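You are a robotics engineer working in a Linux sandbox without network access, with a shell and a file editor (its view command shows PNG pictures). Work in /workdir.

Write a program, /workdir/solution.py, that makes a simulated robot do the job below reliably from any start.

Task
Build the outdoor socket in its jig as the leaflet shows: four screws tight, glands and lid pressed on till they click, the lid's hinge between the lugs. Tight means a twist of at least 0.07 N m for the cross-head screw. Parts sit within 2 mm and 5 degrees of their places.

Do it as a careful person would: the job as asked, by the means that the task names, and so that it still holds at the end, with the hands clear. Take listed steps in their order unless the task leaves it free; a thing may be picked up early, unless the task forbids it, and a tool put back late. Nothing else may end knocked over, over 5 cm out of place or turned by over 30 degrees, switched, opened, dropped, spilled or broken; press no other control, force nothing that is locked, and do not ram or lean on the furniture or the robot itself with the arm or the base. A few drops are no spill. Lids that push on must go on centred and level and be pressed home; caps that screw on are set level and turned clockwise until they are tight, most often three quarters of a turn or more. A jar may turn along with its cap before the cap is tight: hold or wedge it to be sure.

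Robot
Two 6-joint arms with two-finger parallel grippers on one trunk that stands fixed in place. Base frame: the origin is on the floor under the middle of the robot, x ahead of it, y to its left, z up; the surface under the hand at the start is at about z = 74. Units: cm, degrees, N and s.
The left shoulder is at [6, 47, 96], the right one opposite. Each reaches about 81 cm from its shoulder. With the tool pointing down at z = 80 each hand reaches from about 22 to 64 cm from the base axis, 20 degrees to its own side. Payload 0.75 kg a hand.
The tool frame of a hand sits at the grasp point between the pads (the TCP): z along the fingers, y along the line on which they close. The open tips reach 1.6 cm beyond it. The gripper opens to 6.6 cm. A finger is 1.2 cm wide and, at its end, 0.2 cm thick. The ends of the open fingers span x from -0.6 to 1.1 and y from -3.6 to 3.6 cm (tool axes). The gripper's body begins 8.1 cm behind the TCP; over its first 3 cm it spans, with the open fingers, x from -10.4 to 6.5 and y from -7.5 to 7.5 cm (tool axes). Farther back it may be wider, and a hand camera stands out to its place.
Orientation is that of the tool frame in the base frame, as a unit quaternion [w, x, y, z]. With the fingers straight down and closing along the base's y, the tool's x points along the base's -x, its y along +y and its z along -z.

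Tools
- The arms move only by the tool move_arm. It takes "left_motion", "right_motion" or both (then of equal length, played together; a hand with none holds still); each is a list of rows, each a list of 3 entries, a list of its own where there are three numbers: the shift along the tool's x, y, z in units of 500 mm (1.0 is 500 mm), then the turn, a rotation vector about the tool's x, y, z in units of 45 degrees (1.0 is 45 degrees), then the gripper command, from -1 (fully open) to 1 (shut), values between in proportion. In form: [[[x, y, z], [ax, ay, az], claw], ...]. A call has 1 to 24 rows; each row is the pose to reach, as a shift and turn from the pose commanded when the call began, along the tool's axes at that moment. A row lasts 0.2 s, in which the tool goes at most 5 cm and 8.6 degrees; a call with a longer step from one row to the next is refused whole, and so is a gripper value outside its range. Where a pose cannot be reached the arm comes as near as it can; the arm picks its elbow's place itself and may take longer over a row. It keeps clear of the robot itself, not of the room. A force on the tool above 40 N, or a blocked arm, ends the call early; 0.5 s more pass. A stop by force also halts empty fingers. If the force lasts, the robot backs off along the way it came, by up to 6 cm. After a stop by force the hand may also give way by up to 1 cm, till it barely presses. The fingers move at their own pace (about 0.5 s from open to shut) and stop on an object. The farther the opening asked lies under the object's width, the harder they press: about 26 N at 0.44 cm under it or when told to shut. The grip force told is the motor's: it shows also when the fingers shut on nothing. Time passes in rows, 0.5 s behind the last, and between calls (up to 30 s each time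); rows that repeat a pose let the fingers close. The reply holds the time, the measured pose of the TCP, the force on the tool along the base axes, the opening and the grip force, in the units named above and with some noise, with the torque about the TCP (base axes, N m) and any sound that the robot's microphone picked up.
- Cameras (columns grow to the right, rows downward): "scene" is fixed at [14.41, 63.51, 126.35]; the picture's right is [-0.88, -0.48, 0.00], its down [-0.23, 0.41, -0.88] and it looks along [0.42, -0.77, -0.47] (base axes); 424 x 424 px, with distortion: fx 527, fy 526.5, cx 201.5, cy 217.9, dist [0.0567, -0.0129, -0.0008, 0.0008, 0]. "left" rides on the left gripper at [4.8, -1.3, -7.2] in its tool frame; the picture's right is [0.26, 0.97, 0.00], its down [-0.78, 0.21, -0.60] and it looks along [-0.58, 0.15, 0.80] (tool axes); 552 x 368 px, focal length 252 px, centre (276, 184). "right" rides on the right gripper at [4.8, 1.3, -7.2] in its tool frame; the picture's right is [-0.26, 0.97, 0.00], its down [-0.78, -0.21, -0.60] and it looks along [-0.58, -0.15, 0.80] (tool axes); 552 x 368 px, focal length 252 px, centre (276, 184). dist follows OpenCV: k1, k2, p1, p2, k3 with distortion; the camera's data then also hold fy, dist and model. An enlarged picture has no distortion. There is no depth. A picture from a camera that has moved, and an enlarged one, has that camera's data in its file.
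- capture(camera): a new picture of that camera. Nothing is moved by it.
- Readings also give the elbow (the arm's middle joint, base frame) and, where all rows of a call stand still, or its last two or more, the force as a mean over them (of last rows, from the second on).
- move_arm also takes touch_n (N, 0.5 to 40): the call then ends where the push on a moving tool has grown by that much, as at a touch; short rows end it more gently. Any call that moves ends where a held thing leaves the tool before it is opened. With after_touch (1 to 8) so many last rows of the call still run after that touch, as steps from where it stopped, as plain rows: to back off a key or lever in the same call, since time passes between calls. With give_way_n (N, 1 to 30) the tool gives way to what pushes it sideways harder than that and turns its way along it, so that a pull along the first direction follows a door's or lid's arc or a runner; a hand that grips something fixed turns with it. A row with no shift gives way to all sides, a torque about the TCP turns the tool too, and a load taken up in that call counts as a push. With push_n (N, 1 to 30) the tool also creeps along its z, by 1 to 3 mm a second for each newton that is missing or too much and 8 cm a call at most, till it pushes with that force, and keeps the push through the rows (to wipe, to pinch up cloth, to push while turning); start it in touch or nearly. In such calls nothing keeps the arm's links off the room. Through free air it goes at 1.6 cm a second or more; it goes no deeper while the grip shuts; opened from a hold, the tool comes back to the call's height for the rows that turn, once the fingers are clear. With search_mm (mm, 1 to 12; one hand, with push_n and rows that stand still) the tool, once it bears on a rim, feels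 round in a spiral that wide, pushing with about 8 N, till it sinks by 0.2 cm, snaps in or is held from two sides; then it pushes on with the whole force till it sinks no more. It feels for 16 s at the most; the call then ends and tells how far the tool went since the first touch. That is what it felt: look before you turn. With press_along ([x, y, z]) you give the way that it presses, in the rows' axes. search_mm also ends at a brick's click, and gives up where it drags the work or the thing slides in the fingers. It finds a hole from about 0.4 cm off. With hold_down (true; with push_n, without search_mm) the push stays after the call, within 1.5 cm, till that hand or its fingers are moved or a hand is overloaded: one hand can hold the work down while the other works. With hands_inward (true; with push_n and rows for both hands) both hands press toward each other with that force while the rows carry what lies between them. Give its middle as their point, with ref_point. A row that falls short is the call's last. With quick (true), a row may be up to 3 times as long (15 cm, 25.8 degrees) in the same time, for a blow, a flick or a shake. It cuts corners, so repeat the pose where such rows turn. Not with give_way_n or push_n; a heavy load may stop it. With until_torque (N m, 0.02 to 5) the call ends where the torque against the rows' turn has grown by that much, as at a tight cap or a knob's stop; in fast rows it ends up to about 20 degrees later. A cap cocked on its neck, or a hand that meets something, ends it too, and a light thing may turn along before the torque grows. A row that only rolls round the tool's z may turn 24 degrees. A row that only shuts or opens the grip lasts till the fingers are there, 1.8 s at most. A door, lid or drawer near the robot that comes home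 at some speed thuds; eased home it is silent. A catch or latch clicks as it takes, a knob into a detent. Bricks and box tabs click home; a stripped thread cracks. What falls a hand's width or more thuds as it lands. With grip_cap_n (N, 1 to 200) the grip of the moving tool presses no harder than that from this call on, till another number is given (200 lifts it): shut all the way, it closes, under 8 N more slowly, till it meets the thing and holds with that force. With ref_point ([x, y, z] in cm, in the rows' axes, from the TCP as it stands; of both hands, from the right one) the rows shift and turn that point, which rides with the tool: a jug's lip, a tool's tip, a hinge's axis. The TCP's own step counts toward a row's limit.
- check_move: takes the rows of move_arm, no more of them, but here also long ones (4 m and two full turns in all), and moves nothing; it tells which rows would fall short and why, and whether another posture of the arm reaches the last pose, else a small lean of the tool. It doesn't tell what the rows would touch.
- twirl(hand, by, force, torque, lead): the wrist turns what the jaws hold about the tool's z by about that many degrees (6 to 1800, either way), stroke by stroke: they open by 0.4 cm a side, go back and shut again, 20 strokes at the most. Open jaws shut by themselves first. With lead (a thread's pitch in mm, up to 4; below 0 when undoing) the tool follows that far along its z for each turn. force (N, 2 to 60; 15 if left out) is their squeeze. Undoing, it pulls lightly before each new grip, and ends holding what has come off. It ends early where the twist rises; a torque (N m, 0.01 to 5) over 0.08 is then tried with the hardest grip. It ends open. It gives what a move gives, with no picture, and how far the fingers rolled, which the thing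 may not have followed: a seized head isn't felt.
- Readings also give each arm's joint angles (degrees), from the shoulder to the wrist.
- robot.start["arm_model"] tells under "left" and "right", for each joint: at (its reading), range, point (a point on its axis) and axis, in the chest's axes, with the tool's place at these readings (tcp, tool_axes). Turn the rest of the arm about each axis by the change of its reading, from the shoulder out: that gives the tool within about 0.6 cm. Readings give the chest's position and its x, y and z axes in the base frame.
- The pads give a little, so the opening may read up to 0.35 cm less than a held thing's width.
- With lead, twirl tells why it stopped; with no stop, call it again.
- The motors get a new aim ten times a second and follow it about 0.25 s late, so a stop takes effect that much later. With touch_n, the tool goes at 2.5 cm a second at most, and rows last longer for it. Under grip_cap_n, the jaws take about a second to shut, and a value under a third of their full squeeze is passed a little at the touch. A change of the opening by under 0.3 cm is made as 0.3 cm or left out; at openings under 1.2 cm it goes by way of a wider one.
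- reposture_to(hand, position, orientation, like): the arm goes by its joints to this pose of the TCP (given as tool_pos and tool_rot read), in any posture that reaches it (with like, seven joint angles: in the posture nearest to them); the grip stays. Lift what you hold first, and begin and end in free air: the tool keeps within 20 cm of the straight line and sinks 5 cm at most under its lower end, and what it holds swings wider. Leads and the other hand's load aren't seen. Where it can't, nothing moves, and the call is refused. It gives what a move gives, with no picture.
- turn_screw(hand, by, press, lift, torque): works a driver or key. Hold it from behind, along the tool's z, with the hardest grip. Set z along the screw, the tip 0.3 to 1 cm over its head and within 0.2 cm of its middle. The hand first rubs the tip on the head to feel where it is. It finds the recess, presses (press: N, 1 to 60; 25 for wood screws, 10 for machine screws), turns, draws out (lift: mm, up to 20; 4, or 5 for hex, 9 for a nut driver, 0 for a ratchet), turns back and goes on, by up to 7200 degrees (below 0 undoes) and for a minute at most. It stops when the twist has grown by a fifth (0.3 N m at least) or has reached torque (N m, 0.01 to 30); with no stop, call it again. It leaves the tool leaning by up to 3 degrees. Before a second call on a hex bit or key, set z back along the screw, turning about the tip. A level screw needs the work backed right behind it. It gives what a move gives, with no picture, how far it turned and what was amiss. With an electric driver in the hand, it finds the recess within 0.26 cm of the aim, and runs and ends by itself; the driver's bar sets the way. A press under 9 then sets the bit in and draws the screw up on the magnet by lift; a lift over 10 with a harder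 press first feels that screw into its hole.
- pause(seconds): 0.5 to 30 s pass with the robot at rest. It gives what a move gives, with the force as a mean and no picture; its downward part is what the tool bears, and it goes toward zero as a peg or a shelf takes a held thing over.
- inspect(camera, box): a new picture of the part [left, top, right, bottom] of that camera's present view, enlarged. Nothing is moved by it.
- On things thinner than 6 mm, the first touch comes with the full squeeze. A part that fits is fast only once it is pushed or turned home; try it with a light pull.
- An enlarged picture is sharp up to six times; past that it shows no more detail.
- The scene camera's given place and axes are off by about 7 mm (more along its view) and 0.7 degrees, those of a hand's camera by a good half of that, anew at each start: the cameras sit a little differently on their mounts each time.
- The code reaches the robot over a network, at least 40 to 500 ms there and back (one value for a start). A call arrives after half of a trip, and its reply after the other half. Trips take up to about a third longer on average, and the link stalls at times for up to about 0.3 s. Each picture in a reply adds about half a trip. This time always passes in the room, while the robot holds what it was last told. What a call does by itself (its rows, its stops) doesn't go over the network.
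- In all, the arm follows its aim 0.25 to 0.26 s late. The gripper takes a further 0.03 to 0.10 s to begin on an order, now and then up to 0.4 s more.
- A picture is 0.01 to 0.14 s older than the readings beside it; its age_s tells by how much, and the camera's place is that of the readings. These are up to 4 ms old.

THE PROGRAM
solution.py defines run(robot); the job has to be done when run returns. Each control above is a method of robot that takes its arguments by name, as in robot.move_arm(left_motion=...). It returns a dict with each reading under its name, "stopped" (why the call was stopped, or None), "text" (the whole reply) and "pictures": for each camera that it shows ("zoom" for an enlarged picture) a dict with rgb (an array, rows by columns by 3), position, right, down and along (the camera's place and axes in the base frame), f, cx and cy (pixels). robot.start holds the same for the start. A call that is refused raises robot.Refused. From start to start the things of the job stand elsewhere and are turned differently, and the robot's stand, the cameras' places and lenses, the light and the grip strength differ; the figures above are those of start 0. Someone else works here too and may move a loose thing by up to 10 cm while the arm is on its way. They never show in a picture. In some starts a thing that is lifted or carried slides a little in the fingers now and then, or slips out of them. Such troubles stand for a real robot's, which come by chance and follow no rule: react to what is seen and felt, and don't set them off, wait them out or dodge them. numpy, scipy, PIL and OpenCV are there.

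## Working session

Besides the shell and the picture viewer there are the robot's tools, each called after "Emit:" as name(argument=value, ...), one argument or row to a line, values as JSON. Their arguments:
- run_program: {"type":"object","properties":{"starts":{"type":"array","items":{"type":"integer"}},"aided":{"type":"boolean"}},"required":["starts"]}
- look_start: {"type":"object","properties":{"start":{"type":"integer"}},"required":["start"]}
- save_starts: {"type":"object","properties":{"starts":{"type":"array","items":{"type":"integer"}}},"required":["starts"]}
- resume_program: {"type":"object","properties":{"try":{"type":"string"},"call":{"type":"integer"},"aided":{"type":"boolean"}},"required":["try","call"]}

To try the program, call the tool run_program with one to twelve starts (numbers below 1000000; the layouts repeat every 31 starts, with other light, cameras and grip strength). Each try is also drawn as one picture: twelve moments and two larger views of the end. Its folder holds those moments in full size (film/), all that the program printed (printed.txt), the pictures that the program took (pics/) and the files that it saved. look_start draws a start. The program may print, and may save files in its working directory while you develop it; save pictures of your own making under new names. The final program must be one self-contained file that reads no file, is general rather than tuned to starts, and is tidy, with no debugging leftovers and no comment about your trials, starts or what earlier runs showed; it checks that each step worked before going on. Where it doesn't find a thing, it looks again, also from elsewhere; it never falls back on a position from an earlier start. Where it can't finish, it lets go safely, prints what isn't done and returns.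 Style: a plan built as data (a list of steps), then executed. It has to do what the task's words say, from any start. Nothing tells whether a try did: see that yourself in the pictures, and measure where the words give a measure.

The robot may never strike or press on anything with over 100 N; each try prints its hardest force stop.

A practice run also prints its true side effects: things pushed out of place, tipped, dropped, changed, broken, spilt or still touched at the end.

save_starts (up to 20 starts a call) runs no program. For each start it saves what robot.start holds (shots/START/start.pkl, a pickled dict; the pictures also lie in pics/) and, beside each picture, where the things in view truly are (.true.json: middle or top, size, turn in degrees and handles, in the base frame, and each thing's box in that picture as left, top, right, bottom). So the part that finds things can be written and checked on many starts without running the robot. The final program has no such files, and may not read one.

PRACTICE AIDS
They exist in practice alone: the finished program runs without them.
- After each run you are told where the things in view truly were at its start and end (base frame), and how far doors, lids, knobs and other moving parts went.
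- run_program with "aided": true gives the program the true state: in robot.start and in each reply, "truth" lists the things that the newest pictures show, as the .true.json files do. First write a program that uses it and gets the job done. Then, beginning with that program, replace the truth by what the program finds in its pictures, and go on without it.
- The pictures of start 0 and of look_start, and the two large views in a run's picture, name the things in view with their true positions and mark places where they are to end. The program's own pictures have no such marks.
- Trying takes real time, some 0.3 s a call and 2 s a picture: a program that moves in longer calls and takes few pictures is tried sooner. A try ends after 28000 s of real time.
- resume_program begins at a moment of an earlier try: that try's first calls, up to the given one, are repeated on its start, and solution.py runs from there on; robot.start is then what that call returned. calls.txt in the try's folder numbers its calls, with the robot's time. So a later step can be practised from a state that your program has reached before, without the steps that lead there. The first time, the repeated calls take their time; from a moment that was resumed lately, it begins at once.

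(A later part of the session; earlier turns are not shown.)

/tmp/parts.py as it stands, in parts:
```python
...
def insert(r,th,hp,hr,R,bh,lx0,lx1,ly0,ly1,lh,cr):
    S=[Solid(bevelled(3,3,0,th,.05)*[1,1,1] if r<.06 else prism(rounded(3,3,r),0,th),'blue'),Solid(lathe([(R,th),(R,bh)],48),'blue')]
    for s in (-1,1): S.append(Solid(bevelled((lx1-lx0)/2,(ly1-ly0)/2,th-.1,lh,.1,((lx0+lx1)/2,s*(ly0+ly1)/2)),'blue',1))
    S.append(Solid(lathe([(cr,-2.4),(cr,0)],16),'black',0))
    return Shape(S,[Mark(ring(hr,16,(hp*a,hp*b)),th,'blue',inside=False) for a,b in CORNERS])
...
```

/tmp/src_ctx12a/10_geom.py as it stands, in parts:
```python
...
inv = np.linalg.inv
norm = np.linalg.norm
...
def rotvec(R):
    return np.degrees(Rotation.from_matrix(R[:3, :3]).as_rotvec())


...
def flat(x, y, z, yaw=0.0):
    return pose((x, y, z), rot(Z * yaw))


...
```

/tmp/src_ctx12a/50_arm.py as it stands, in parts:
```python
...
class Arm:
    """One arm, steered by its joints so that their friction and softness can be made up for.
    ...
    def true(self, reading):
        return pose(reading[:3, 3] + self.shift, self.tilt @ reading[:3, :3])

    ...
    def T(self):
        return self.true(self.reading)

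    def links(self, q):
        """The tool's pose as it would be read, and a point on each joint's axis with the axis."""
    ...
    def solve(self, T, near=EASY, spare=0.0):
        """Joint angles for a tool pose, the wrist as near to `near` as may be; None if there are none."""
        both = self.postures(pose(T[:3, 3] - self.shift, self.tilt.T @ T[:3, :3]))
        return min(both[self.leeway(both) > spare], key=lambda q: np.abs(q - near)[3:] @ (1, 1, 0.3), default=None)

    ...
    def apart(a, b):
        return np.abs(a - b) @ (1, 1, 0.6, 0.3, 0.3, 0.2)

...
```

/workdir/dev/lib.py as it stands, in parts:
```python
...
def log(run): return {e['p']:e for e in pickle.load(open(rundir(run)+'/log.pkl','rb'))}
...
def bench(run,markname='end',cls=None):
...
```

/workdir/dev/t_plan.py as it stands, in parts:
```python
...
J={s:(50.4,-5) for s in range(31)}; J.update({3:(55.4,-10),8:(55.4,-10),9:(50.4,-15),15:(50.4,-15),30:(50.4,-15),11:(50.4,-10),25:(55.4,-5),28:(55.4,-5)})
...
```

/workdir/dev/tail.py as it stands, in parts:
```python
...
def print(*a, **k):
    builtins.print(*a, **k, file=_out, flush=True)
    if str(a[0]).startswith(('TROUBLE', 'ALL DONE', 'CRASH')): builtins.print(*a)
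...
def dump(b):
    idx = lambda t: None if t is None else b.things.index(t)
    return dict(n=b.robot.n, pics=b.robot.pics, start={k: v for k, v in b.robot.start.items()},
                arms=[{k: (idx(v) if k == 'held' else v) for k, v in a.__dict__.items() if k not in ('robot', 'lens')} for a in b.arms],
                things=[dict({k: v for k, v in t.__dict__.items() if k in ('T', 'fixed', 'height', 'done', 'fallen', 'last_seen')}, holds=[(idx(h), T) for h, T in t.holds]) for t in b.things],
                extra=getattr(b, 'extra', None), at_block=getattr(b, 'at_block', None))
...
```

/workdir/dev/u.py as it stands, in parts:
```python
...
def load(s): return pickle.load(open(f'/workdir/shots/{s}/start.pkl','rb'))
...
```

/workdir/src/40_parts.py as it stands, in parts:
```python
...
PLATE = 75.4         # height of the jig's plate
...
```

View /tmp/a.png

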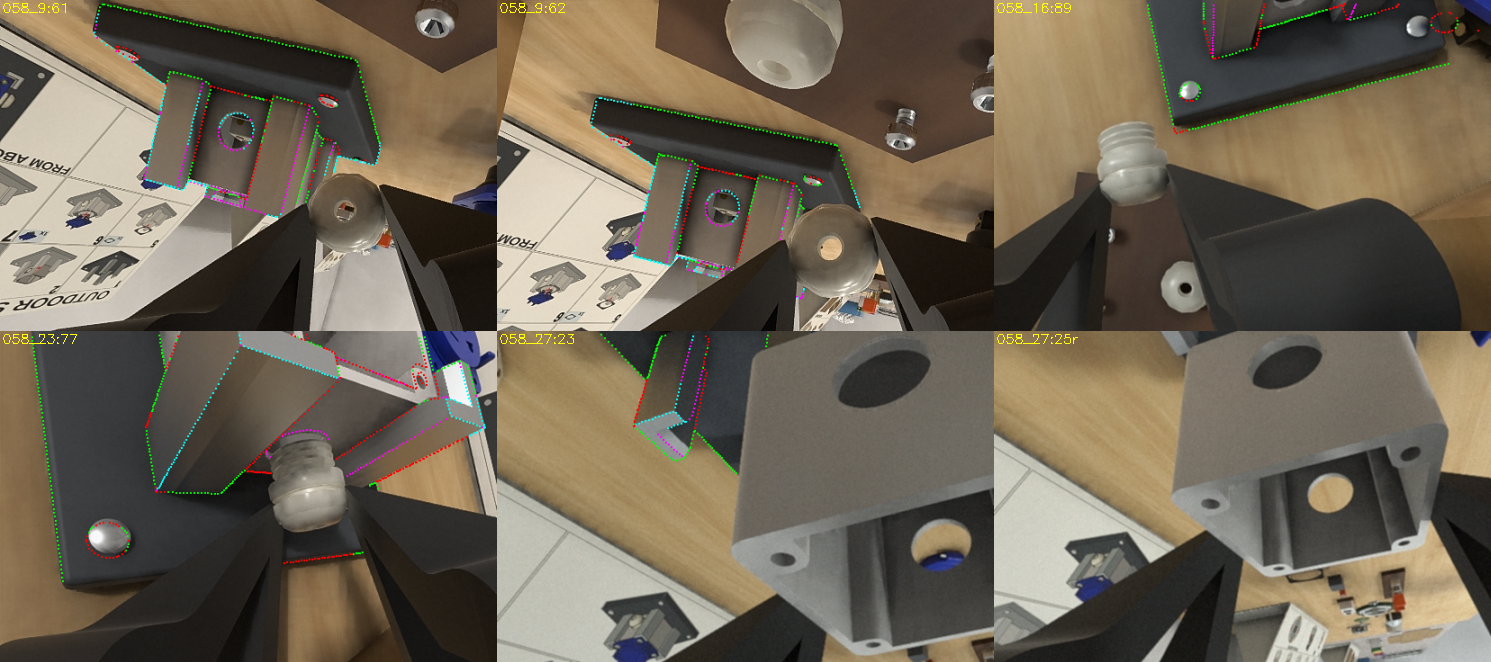

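```bash
cd /workdir && export OMP_NUM_THREADS=1 OPENBLAS_NUM_THREADS=1; cat > dev/t_err.py <<'E'
import sys; sys.path.insert(0,'/workdir/dev')
from lib import *
from t_plan import J
D=[]
for d in sorted(glob.glob('/workdir/runs/05[1-9]*')):
    run=d.split('/')[-1]; s=int(run.split('start')[1])
    try: L=log(run); b=bench(run)
    except Exception as e: continue
    if len(L)<60: continue
    jig=flat(*J[s%31],PLATE)
    for side in ('left','right'):
        arm=getattr(b,side); rows=[]; last=None
        for p,e in sorted(L.items()):
            if e['side']==side and e['name']=='jig' and e['score']>0.6 and len(e['guesses'])==1:
                if last is not None and Arm.apart(last,e['q'])<8: continue
                n=int([l for l in open(d+'/dev.txt') if ' p%d] '%p in l][0].split(' n')[1].split()[0]) if any(' p%d] '%p in l for l in open(d+'/dev.txt')) else 0
                if n<450: continue
                last=e['q']; true=jig@inv(e['T'])@inv(e['camera']); R,pts,axes=arm.links(e['q'])
                err=np.r_[true[:3,3]-R[:3,3],rotvec(true[:3,:3]@R[:3,:3].T)]
                Jm=np.r_[np.radians(np.cross(axes,R[:3,3]-pts)).T,axes.T]
                # gravity torques (arbitrary masses)
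                com=[(pts[1]+pts[2])/2,(pts[2]+pts[3])/2,pts[3]+R[:3,2]*10-R[:3,0]*0]; m=[1.5,1.2,1.2]; first=[1,2,5]
                tau=np.array([sum(mm*axes[j]@np.cross(c-pts[j],-Z) for c,mm,f in zip(com,m,first) if j<=f) for j in range(6)])
                rows.append(dict(p=p,q=e['q'],err=err,J=Jm,tau=tau,R=R,drv=any(o[0]=='electric driver' and norm(o[1][:3,3])<25 for o in e['others'])))
        if rows: D.append((run,side,rows))
pickle.dump(D,open('/tmp/err.pkl','wb'))
for run,side,rows in D:
    if run in('058_start15','058_start24') :
        print(run,side)
        for r in rows: print('  ',r['p'],r['q'].round(0),r['err'].round(1),np.linalg.solve(r['J'],r['err']).round(1),r['tau'].round(0)[[1,2,3,4]],'D'*r['drv'])
print(len(D),sum(len(r) for _,_,r in D))
E
python3 dev/t_err.py
```

```text
058_start15 left
   126 [ -44.  -28.   68. -104.   21.  155.] [ 0.  -0.2  0.2 -2.1 -0.9 -1.7] [ 0.5  0.6 -0.1 -4.4  2.9  5.5] [136.  51.   3.  -5.] 
   130 [-47. -17.  47. -72.  17. 119.] [-0.1 -0.2  0.1 -2.  -0.5 -1.5] [  0.4   0.4   0.3 -10.    1.3  10.6] [148.  56.   3.   1.] 
058_start15 right
   10 [ 33. -80.  79.   1.  89.  34.] [-0.1 -0.2 -0.1 -1.1 -0.1  0.4] [ 0.4 -0.1  0.3 -1.   0.3 -0.1] [72. 54. -0.  0.] 
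   16 [ 49. -45.  36.  -4.  93.  39.] [-0.1  0.  -0.2 -1.4 -0.5  0.3] [ 0.5  0.5 -0.5 -1.3  0.7  0. ] [123.  55.   1.   1.] 
   21 [  29.  -51.   66.    2.   73. -150.] [ 0.  -0.1 -0.1 -1.2  0.2  0.8] [ 0.2  0.5 -0.6 -1.   0.9 -0.3] [113.  52.  -0.   0.] D
   25 [  36.  -35.   49.    1.   76. -143.] [ 0.  -0.1 -0.1 -1.2 -0.   0.6] [ 0.2  0.5 -0.8 -1.   1.  -0.1] [131.  53.  -0.   0.] D
   49 [  36.  -29.   52.    1.   67. -143.] [ 0.  -0.1 -0.1 -1.4 -0.1  0.8] [ 0.3  0.6 -0.9 -1.3  1.  -0. ] [134.  50.  -0.  -0.] D
   59 [  53.  -55.   96. -109.   58.  -46.] [ 0.2  0.5  0.3 -1.2 -1.1  0.3] [ 0.2  0.8 -1.1 -0.6  0.7 -1.1] [104.  48.   7.  -8.] D
   62 [  56.  -50.   99. -110.   61.  -38.] [ 0.2  0.5  0.2 -1.3 -1.1  0.7] [ 0.2  0.7 -0.9 -0.9  0.6 -1.1] [104.  43.   7.  -9.] D
   112 [ 34. -52. 121. 159.  36. -49.] [ 0.   0.5  0.1  0.3 -1.   1.4] [ 0.1  0.5 -0.4 -1.   1.1 -0.4] [ 88.  29.  -1. -10.] 
   145 [ 35. -37.  49.   2.  77. 126.] [-0.  -0.1 -0.1 -1.2 -0.2  0.7] [ 0.3  0.3 -0.4 -1.1  0.7 -0.1] [130.  53.  -0.   0.] 
   147 [ 37. -38.  58.   2.  70. 127.] [ 0.  -0.1 -0.1 -1.1 -0.3  0.8] [ 0.3  0.3 -0.3 -1.1  0.4 -0. ] [127.  51.  -0.   0.] 
   169 [  36.  -35.   46.    1.   79. -144.] [ 0.1 -0.1 -0.1 -1.3  0.2  0.5] [ 0.2  0.9 -1.5 -1.   1.6 -0. ] [132.  53.  -0.   0.] D
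   184 [ 30. -34.  44.   5.  73. -45.] [ 0.   0.  -0.1 -1.7  0.3  0.5] [ 0.4  1.2 -2.1 -1.4  2.   0.3] [135.  55.  -1.   1.] D
   186 [ 35. -32.  44.   5.  69. -42.] [-0.  -0.  -0.2 -1.3  0.2  0.8] [ 0.3  0.9 -1.5 -1.   1.5 -0.1] [137.  54.  -1.   2.] D
   193 [ 46. -37.  48. -22.  74. -98.] [ 0.1 -0.  -0.  -1.7 -0.4  0.3] [ 0.4  0.8 -1.1 -1.4  1.3 -0.1] [131.  54.   4.   1.] 
   199 [ 27. -39.  54.  16.  68. -60.] [-0.  -0.  -0.2 -1.5  0.2  0.9] [ 0.4  0.8 -1.3 -1.4  1.4  0.3] [128.  54.  -3.   1.] D
   210 [ 47. -36.  50. -22.  77.  98.] [ 0.2 -0.2  0.1 -1.  -0.1  0.5] [-0.   0.4 -0.7 -0.7  0.8 -0.7] [130.  52.   4.  -0.] 
   229 [ 49. -31.  36. -20.  92. -69.] [ 0.1  0.  -0.  -1.6 -0.4  0.2] [ 0.4  1.1 -1.7 -1.3  1.6 -0.2] [135.  52.   4.  -2.] 
   231 [ 40. -35.  42.   1.  83. 100.] [ 0.  -0.1 -0.2 -1.3 -0.3  0.6] [ 0.3  0.6 -0.9 -1.2  0.9 -0.1] [132.  54.  -0.   0.] 
   237 [ 34. -47.  67.   5.  63. -12.] [ 0.  -0.  -0.1 -1.4  0.2  0.8] [ 0.4  0.7 -1.2 -1.2  1.4  0.1] [118.  52.  -1.   1.] 
   252 [  54.  -51.   89. -106.   56.  -51.] [ 0.1  0.3  0.2 -0.8 -1.3  0.4] [ 0.2  0.5 -0.4 -1.4  0.8  0. ] [110.  50.   8.  -8.] D
   258 [ 57. -58.  99. -98.  66. -49.] [ 0.1  0.3  0.3 -0.9 -1.2  0.2] [ 0.2  0.6 -0.7 -1.   0.9 -0.4] [97. 46.  8. -8.] D
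   264 [  52.  -54.   92. -100.   62.  -51.] [ 0.1  0.3  0.3 -0.9 -1.3  0.3] [ 0.2  0.6 -0.4 -1.4  0.9  0.1] [105.  48.   8.  -7.] D
   270 [  59.  -56.   96. -103.   60.  -49.] [ 0.1  0.4  0.3 -0.9 -1.3  0.3] [ 0.2  0.6 -0.7 -1.   0.8 -0.5] [101.  48.   8.  -8.] D
   291 [  33.  -41.   54.   -2.   78. -145.] [ 0.1 -0.1 -0.  -1.5  0.2  0.6] [ 0.3  0.8 -1.4 -1.1  1.5 -0.1] [125.  53.   0.  -0.] D
   293 [  36.  -34.   47.    1.   76. -144.] [ 0.  -0.1 -0.1 -1.4  0.   0.8] [ 0.3  0.7 -1.1 -1.2  1.3 -0.2] [132.  53.  -0.   0.] D
058_start24 left
   82 [-33. -19.  55. -80.  49. 111.] [ 0.4  0.3  0.1  0.  -1.8 -0.1] [ 0.3 -0.3  0.4 -0.3 -0.6  2. ] [140.  49.   7.  -4.] 
058_start24 right
   30 [  54.  -29.   33.  -17.   74. -123.] [-0.2  0.2  0.   0.3 -1.1 -1.4] [ 0.6 -0.2  0.6 -1.2 -0.7  2.4] [141.  57.   3.   2.] 
   35 [  48.  -29.   44.  -18.   62. -126.] [-0.1  0.2  0.   0.6 -0.9 -1.2] [ 0.5 -0.3  0.8 -1.  -0.9  2.4] [139.  55.   3.   3.] D
   46 [ 46. -21.  25.  -8.  78.  45.] [-0.1  0.2 -0.  -0.2 -0.6 -1.6] [ 0.5  0.4 -0.7 -0.9  0.3  2.2] [146.  55.   2.   2.] 
   92 [  47.  -35.   50.  -13.   68. -130.] [-0.2  0.2 -0.   0.4 -1.3 -1.3] [ 0.5 -0.6  1.4 -1.1 -1.5  2.5] [133.  54.   2.   2.] 
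   94 [  46.  -30.   44.  -12.   68. -133.] [-0.1  0.2 -0.   0.3 -1.  -1.3] [ 0.4 -0.3  0.8 -0.9 -1.   2.2] [138.  54.   2.   2.] D
   106 [  54.  -35.   43.  -16.   66. -132.] [-0.2  0.2  0.   0.5 -0.9 -1.3] [ 0.6 -0.2  0.6 -1.2 -0.7  2.5] [136.  57.   3.   3.] 
   114 [  48.  -32.   51.  -16.   54. -136.] [-0.1  0.2 -0.   0.5 -0.7 -1.1] [ 0.4 -0.1  0.5 -1.  -0.8  2.3] [136.  54.   3.   3.] D
   124 [ 56. -23.  33. -28.  64.  56.] [-0.1  0.3  0.1  0.7 -0.6 -1.2] [ 0.4  0.2 -0.5 -0.6  0.2  1.9] [145.  57.   5.   3.] 
   126 [ 51. -24.  35. -26.  63.  50.] [-0.1  0.3  0.1  0.5 -0.6 -1. ] [ 0.4  0.1 -0.2 -0.6  0.   1.7] [145.  57.   5.   3.] 
   140 [ 50. -26.  41. -27.  56.  52.] [-0.2  0.3  0.1  0.7 -0.5 -0.8] [ 0.4 -0.   0.1 -0.6 -0.3  1.7] [143.  56.   4.   3.] 
   146 [ 51. -28.  46. -31.  51.  57.] [-0.2  0.3  0.1  0.6 -0.3 -1.1] [ 0.5  0.3 -0.6 -0.5  0.5  1.8] [141.  56.   5.   3.] 
   150 [ 51. -29.  51. -36.  46.  63.] [-0.2  0.4  0.1  0.7 -0.2 -0.8] [ 0.4  0.2 -0.5 -0.4  0.3  1.6] [139.  56.   5.   3.] 
   168 [ 34. -31.  41.  20.  67. -55.] [-0.1  0.3 -0.1 -1.3  0.2 -1.4] [ 0.8  0.5 -1.2 -1.8  0.7  2.9] [139.  56.  -4.   3.] D
   179 [ 48. -29.  34.  -8.  72.  33.] [-0.   0.2  0.1 -0.1 -0.  -1.6] [ 0.3  0.8 -1.6 -0.5  1.1  1.9] [141.  56.   1.   3.] 
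   187 [ 49. -28.  41.  -9.  64.  35.] [ 0.   0.2  0.1  0.2  0.2 -1.8] [ 0.2  0.7 -1.5 -0.2  1.1  2. ] [140.  56.   2.   3.] 
   197 [ 44. -33.  42.  -5.  75.  -1.] [-0.1  0.2  0.1 -0.6 -0.6 -1.6] [ 0.6  0.4 -0.9 -1.1  0.6  2.3] [136.  55.   1.   1.] 
   221 [ 59. -39.  66. -98.  58. -65.] [-0.5  0.6  0.1  1.6 -1.1  0.4] [ 0.7  0.4 -0.1 -1.4  0.7  2.6] [130.  54.   9.  -5.] D
   226 [ 61. -49.  84. -98.  62. -58.] [-0.3  0.5  0.2  1.7 -0.7  0.6] [ 0.5  0.   0.1 -0.9  0.1  2.1] [113.  50.   9.  -7.] D
   232 [ 57. -45.  76. -99.  59. -61.] [-0.4  0.4  0.1  1.9 -1.   0.7] [ 0.5 -0.1  0.7 -1.7  0.2  3.3] [121.  53.   9.  -6.] D
   238 [ 64. -42.  69. -92.  65. -66.] [-0.3  0.5  0.2  1.6 -0.8  0.8] [ 0.5  0.   0.1 -1.1 -0.2  2.2] [125.  53.  10.  -5.] D
   259 [  48.  -31.   46.  -16.   61. -127.] [-0.1  0.2  0.   0.5 -0.8 -1.3] [ 0.4 -0.2  0.4 -0.9 -0.7  2.2] [137.  55.   3.   3.] 
41 475
```

```bash
cd /workdir && export OMP_NUM_THREADS=1 OPENBLAS_NUM_THREADS=1; cat > dev/t_err2.py <<'E'
import sys; sys.path.insert(0,'/workdir/dev')
from lib import *
D=[d for d in pickle.load(open('/tmp/err.pkl','rb')) if len(d[2])>=8]
print(len(D))
def fit(extra_local,glob_feats,show=False):
    rowsA=[];y=[];W=[];nl=6+extra_local; ng=len(glob_feats(D[0][2][0])) 
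    N=len(D)*nl+ng
    for k,(run,side,rows) in enumerate(D):
        for r in rows:
            A=np.zeros((6,N)); A[:,k*nl:k*nl+6]=r['J']
            if extra_local>=3: A[:3,k*nl+6:k*nl+9]=np.eye(3)
            if extra_local>=9:
                A[:3,k*nl+9:k*nl+12]=r['R'][:3,:3]; A[3:,k*nl+12:k*nl+15]=r['R'][:3,:3]
            if ng: A[:,len(D)*nl:]=np.array(glob_feats(r)).T
            rowsA.append(A); y.append(r['err'])
    A=np.array(rowsA); y=np.array(y); sd=np.array([.05,.05,.05,.2,.2,.2]); w=np.ones(len(y))
    pr=np.r_[np.tile(np.r_[np.full(6,1/1.5),np.full(3,1/.15),np.full(3,1/.05),np.full(3,1/.3)][:nl],len(D)),np.full(ng,1e-2)]
    for it in range(5):
        M=(A/sd[None,:,None]*w[:,None,None]).reshape(-1,N); v=(y/sd*w[:,None]).ravel()
        x=np.linalg.solve(M.T@M+np.diag(pr**2),M.T@v); res=y-A@x; w=1/np.sqrt(1+np.mean((res/sd)**2,1)/2)
    print('local',nl,'global',x[len(D)*nl:].round(3),'\n   med|res|*1.48',(np.median(np.abs(res),0)*1.48).round(3),'95%',np.percentile(np.abs(res),95,axis=0).round(2))
    L=x[:len(D)*nl].reshape(len(D),nl); print('   mean',L.mean(0).round(2),'\n   sd  ',L.std(0).round(2))
    if show:
        for (run,side,_),l in zip(D,L): print(run,side,l.round(2))
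    return res
none=lambda r:[]
comp=lambda r:[r['J'][:,j]*r['tau'][j]/s for j,s in ((1,100),(2,50),(3,10),(4,10))]
back=lambda r:comp(r)+[r['J'][:,j]*np.tanh(r['tau'][j]/2) for j in (3,4)]
fit(0,none); fit(3,none); fit(3,comp); fit(3,back); fit(9,back,True)
E
python3 dev/t_err2.py
```

```text
22
local 6 global [] 
   med|res|*1.48 [0.054 0.063 0.063 0.296 0.301 0.157] 95% [0.17 0.18 0.17 0.8  0.65 0.45]
   mean [-0.2  -0.24  0.38  0.43 -0.33  0.84] 
   sd   [0.57 0.77 1.15 1.6  1.41 2.05]
local 9 global [] 
   med|res|*1.48 [0.043 0.049 0.047 0.211 0.227 0.116] 95% [0.13 0.15 0.14 0.72 0.48 0.3 ]
   mean [-0.17 -0.16  0.11  0.44 -0.23  0.85 -0.07 -0.   -0.08] 
   sd   [0.49 0.33 0.34 1.61 1.19 2.13 0.31 0.18 0.12]
local 9 global [ 0.059 -0.29   0.008 -0.017] 
   med|res|*1.48 [0.043 0.048 0.046 0.214 0.221 0.109] 95% [0.13 0.15 0.14 0.74 0.47 0.3 ]
   mean [-0.17 -0.22  0.4   0.44 -0.22  0.85 -0.07 -0.01 -0.08] 
   sd   [0.49 0.33 0.34 1.61 1.19 2.13 0.31 0.18 0.12]
local 9 global [ 0.056 -0.278 -0.113 -0.013  0.073  0.001] 
   med|res|*1.48 [0.041 0.049 0.046 0.218 0.229 0.114] 95% [0.13 0.15 0.14 0.73 0.48 0.3 ]
   mean [-0.18 -0.23  0.4   0.44 -0.22  0.84 -0.07 -0.   -0.09] 
   sd   [0.49 0.32 0.34 1.61 1.19 2.13 0.31 0.18 0.12]
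local 15 global [ 0.108 -0.256 -0.08   0.011  0.085  0.003] 
   med|res|*1.48 [0.041 0.042 0.04  0.182 0.186 0.109] 95% [0.12 0.15 0.14 0.65 0.37 0.3 ]
   mean [-0.18 -0.27  0.36  0.43 -0.23  0.81 -0.08 -0.   -0.06 -0.02  0.01  0.    0.02  0.14  0.03] 
   sd   [0.48 0.36 0.37 1.58 1.17 2.04 0.3  0.15 0.13 0.03 0.02 0.03 0.13 0.12 0.08]
051_start21 left [-1.3   0.22 -0.39  3.64  0.55  1.28  0.08 -0.1  -0.04 -0.09  0.02  0.01 -0.14  0.48  0.05]
051_start21 right [-0.14 -0.62  0.85  0.38 -0.9   0.88 -0.16  0.01 -0.15 -0.03  0.02 -0.    0.07  0.03  0.04]
051_start26 right [ 0.75  0.32  0.03 -2.71 -0.11  3.71 -0.07  0.23  0.09 -0.03  0.02 -0.07  0.01  0.14  0.15]
051_start29 left [-0.25 -1.13  1.37 -0.32 -3.05  3.56 -0.65  0.26 -0.18 -0.02  0.05  0.02  0.26  0.06  0.14]
051_start29 right [-0.33  0.21  0.04  0.04  1.35 -1.4   0.15  0.07  0.1   0.02  0.02 -0.01  0.18  0.2  -0.06]
053_start0 right [-0.26 -0.13  0.08  1.56 -1.09  0.02 -0.37 -0.2   0.07 -0.02  0.01 -0.    0.19  0.24  0.  ]
053_start3 right [ 0.44  0.16 -0.12 -1.31  1.43  0.77  0.37  0.03  0.09 -0.03  0.01  0.01  0.04  0.06  0.03]
053_start4 right [-0.34 -0.6   0.68  1.48 -0.36  3.42  0.01 -0.12 -0.   -0.01  0.02  0.04  0.21 -0.01  0.14]
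055_start12 right [-0.72 -0.65  0.79  2.63 -0.92  1.   -0.15 -0.23 -0.08 -0.01 -0.05  0.01 -0.22  0.04  0.04]
057_start10 right [ 0.07 -0.6   0.51  0.14 -1.44 -1.36 -0.44  0.01 -0.31 -0.03 -0.01 -0.01 -0.13  0.15 -0.05]
057_start2 right [-0.28 -0.27  0.17  0.67  0.05  1.21 -0.17  0.   -0.31 -0.01 -0.02  0.02 -0.07  0.01  0.05]
057_start29 left [-0.31 -0.75  0.66 -0.17 -2.73  3.43 -0.83  0.25 -0.26  0.02  0.05  0.01  0.2  -0.07  0.14]
057_start29 right [-0.23  0.04  0.27 -0.07  1.24 -1.34  0.16  0.03  0.    0.05  0.    0.01  0.04  0.1  -0.05]
057_start8 right [-0.64 -0.16  0.34  1.76 -0.66  1.46 -0.22 -0.09  0.04 -0.04  0.01  0.   -0.1   0.19  0.06]
058_start15 right [ 0.22 -0.03  0.19 -1.05  0.76 -0.23  0.15  0.17 -0.04 -0.03  0.    0.01 -0.09  0.12 -0.01]
058_start16 right [ 0.07 -0.12  0.15 -0.16 -0.14 -1.52 -0.1  -0.01 -0.01 -0.03 -0.03  0.    0.07  0.13 -0.06]
058_start19 right [ 0.37 -0.35  0.61 -0.73  0.01  2.72  0.21  0.03  0.03 -0.04  0.    0.08  0.08  0.15  0.11]
058_start20 right [-0.07 -0.21  0.48  0.26  0.11  2.12  0.16 -0.09 -0.05 -0.02 -0.01 -0.01 -0.02  0.21  0.08]
058_start22 right [ 0.12 -0.23  0.56 -0.55  0.64  2.22  0.34  0.09  0.08 -0.02  0.02 -0.01 -0.03  0.27  0.09]
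058_start23 right [-1.18 -0.61  0.24  4.23  1.18 -2.07  0.24 -0.37 -0.18 -0.01 -0.01  0.02 -0.09  0.26 -0.08]
058_start24 right [ 0.37 -0.09  0.21 -0.86 -0.18  1.95 -0.07  0.04 -0.03 -0.03  0.02 -0.01  0.08  0.29  0.08]
058_start30 right [-0.26 -0.32  0.33  0.67 -0.79 -4.   -0.34 -0.03 -0.21  0.    0.02 -0.02 -0.03  0.03 -0.16]
```

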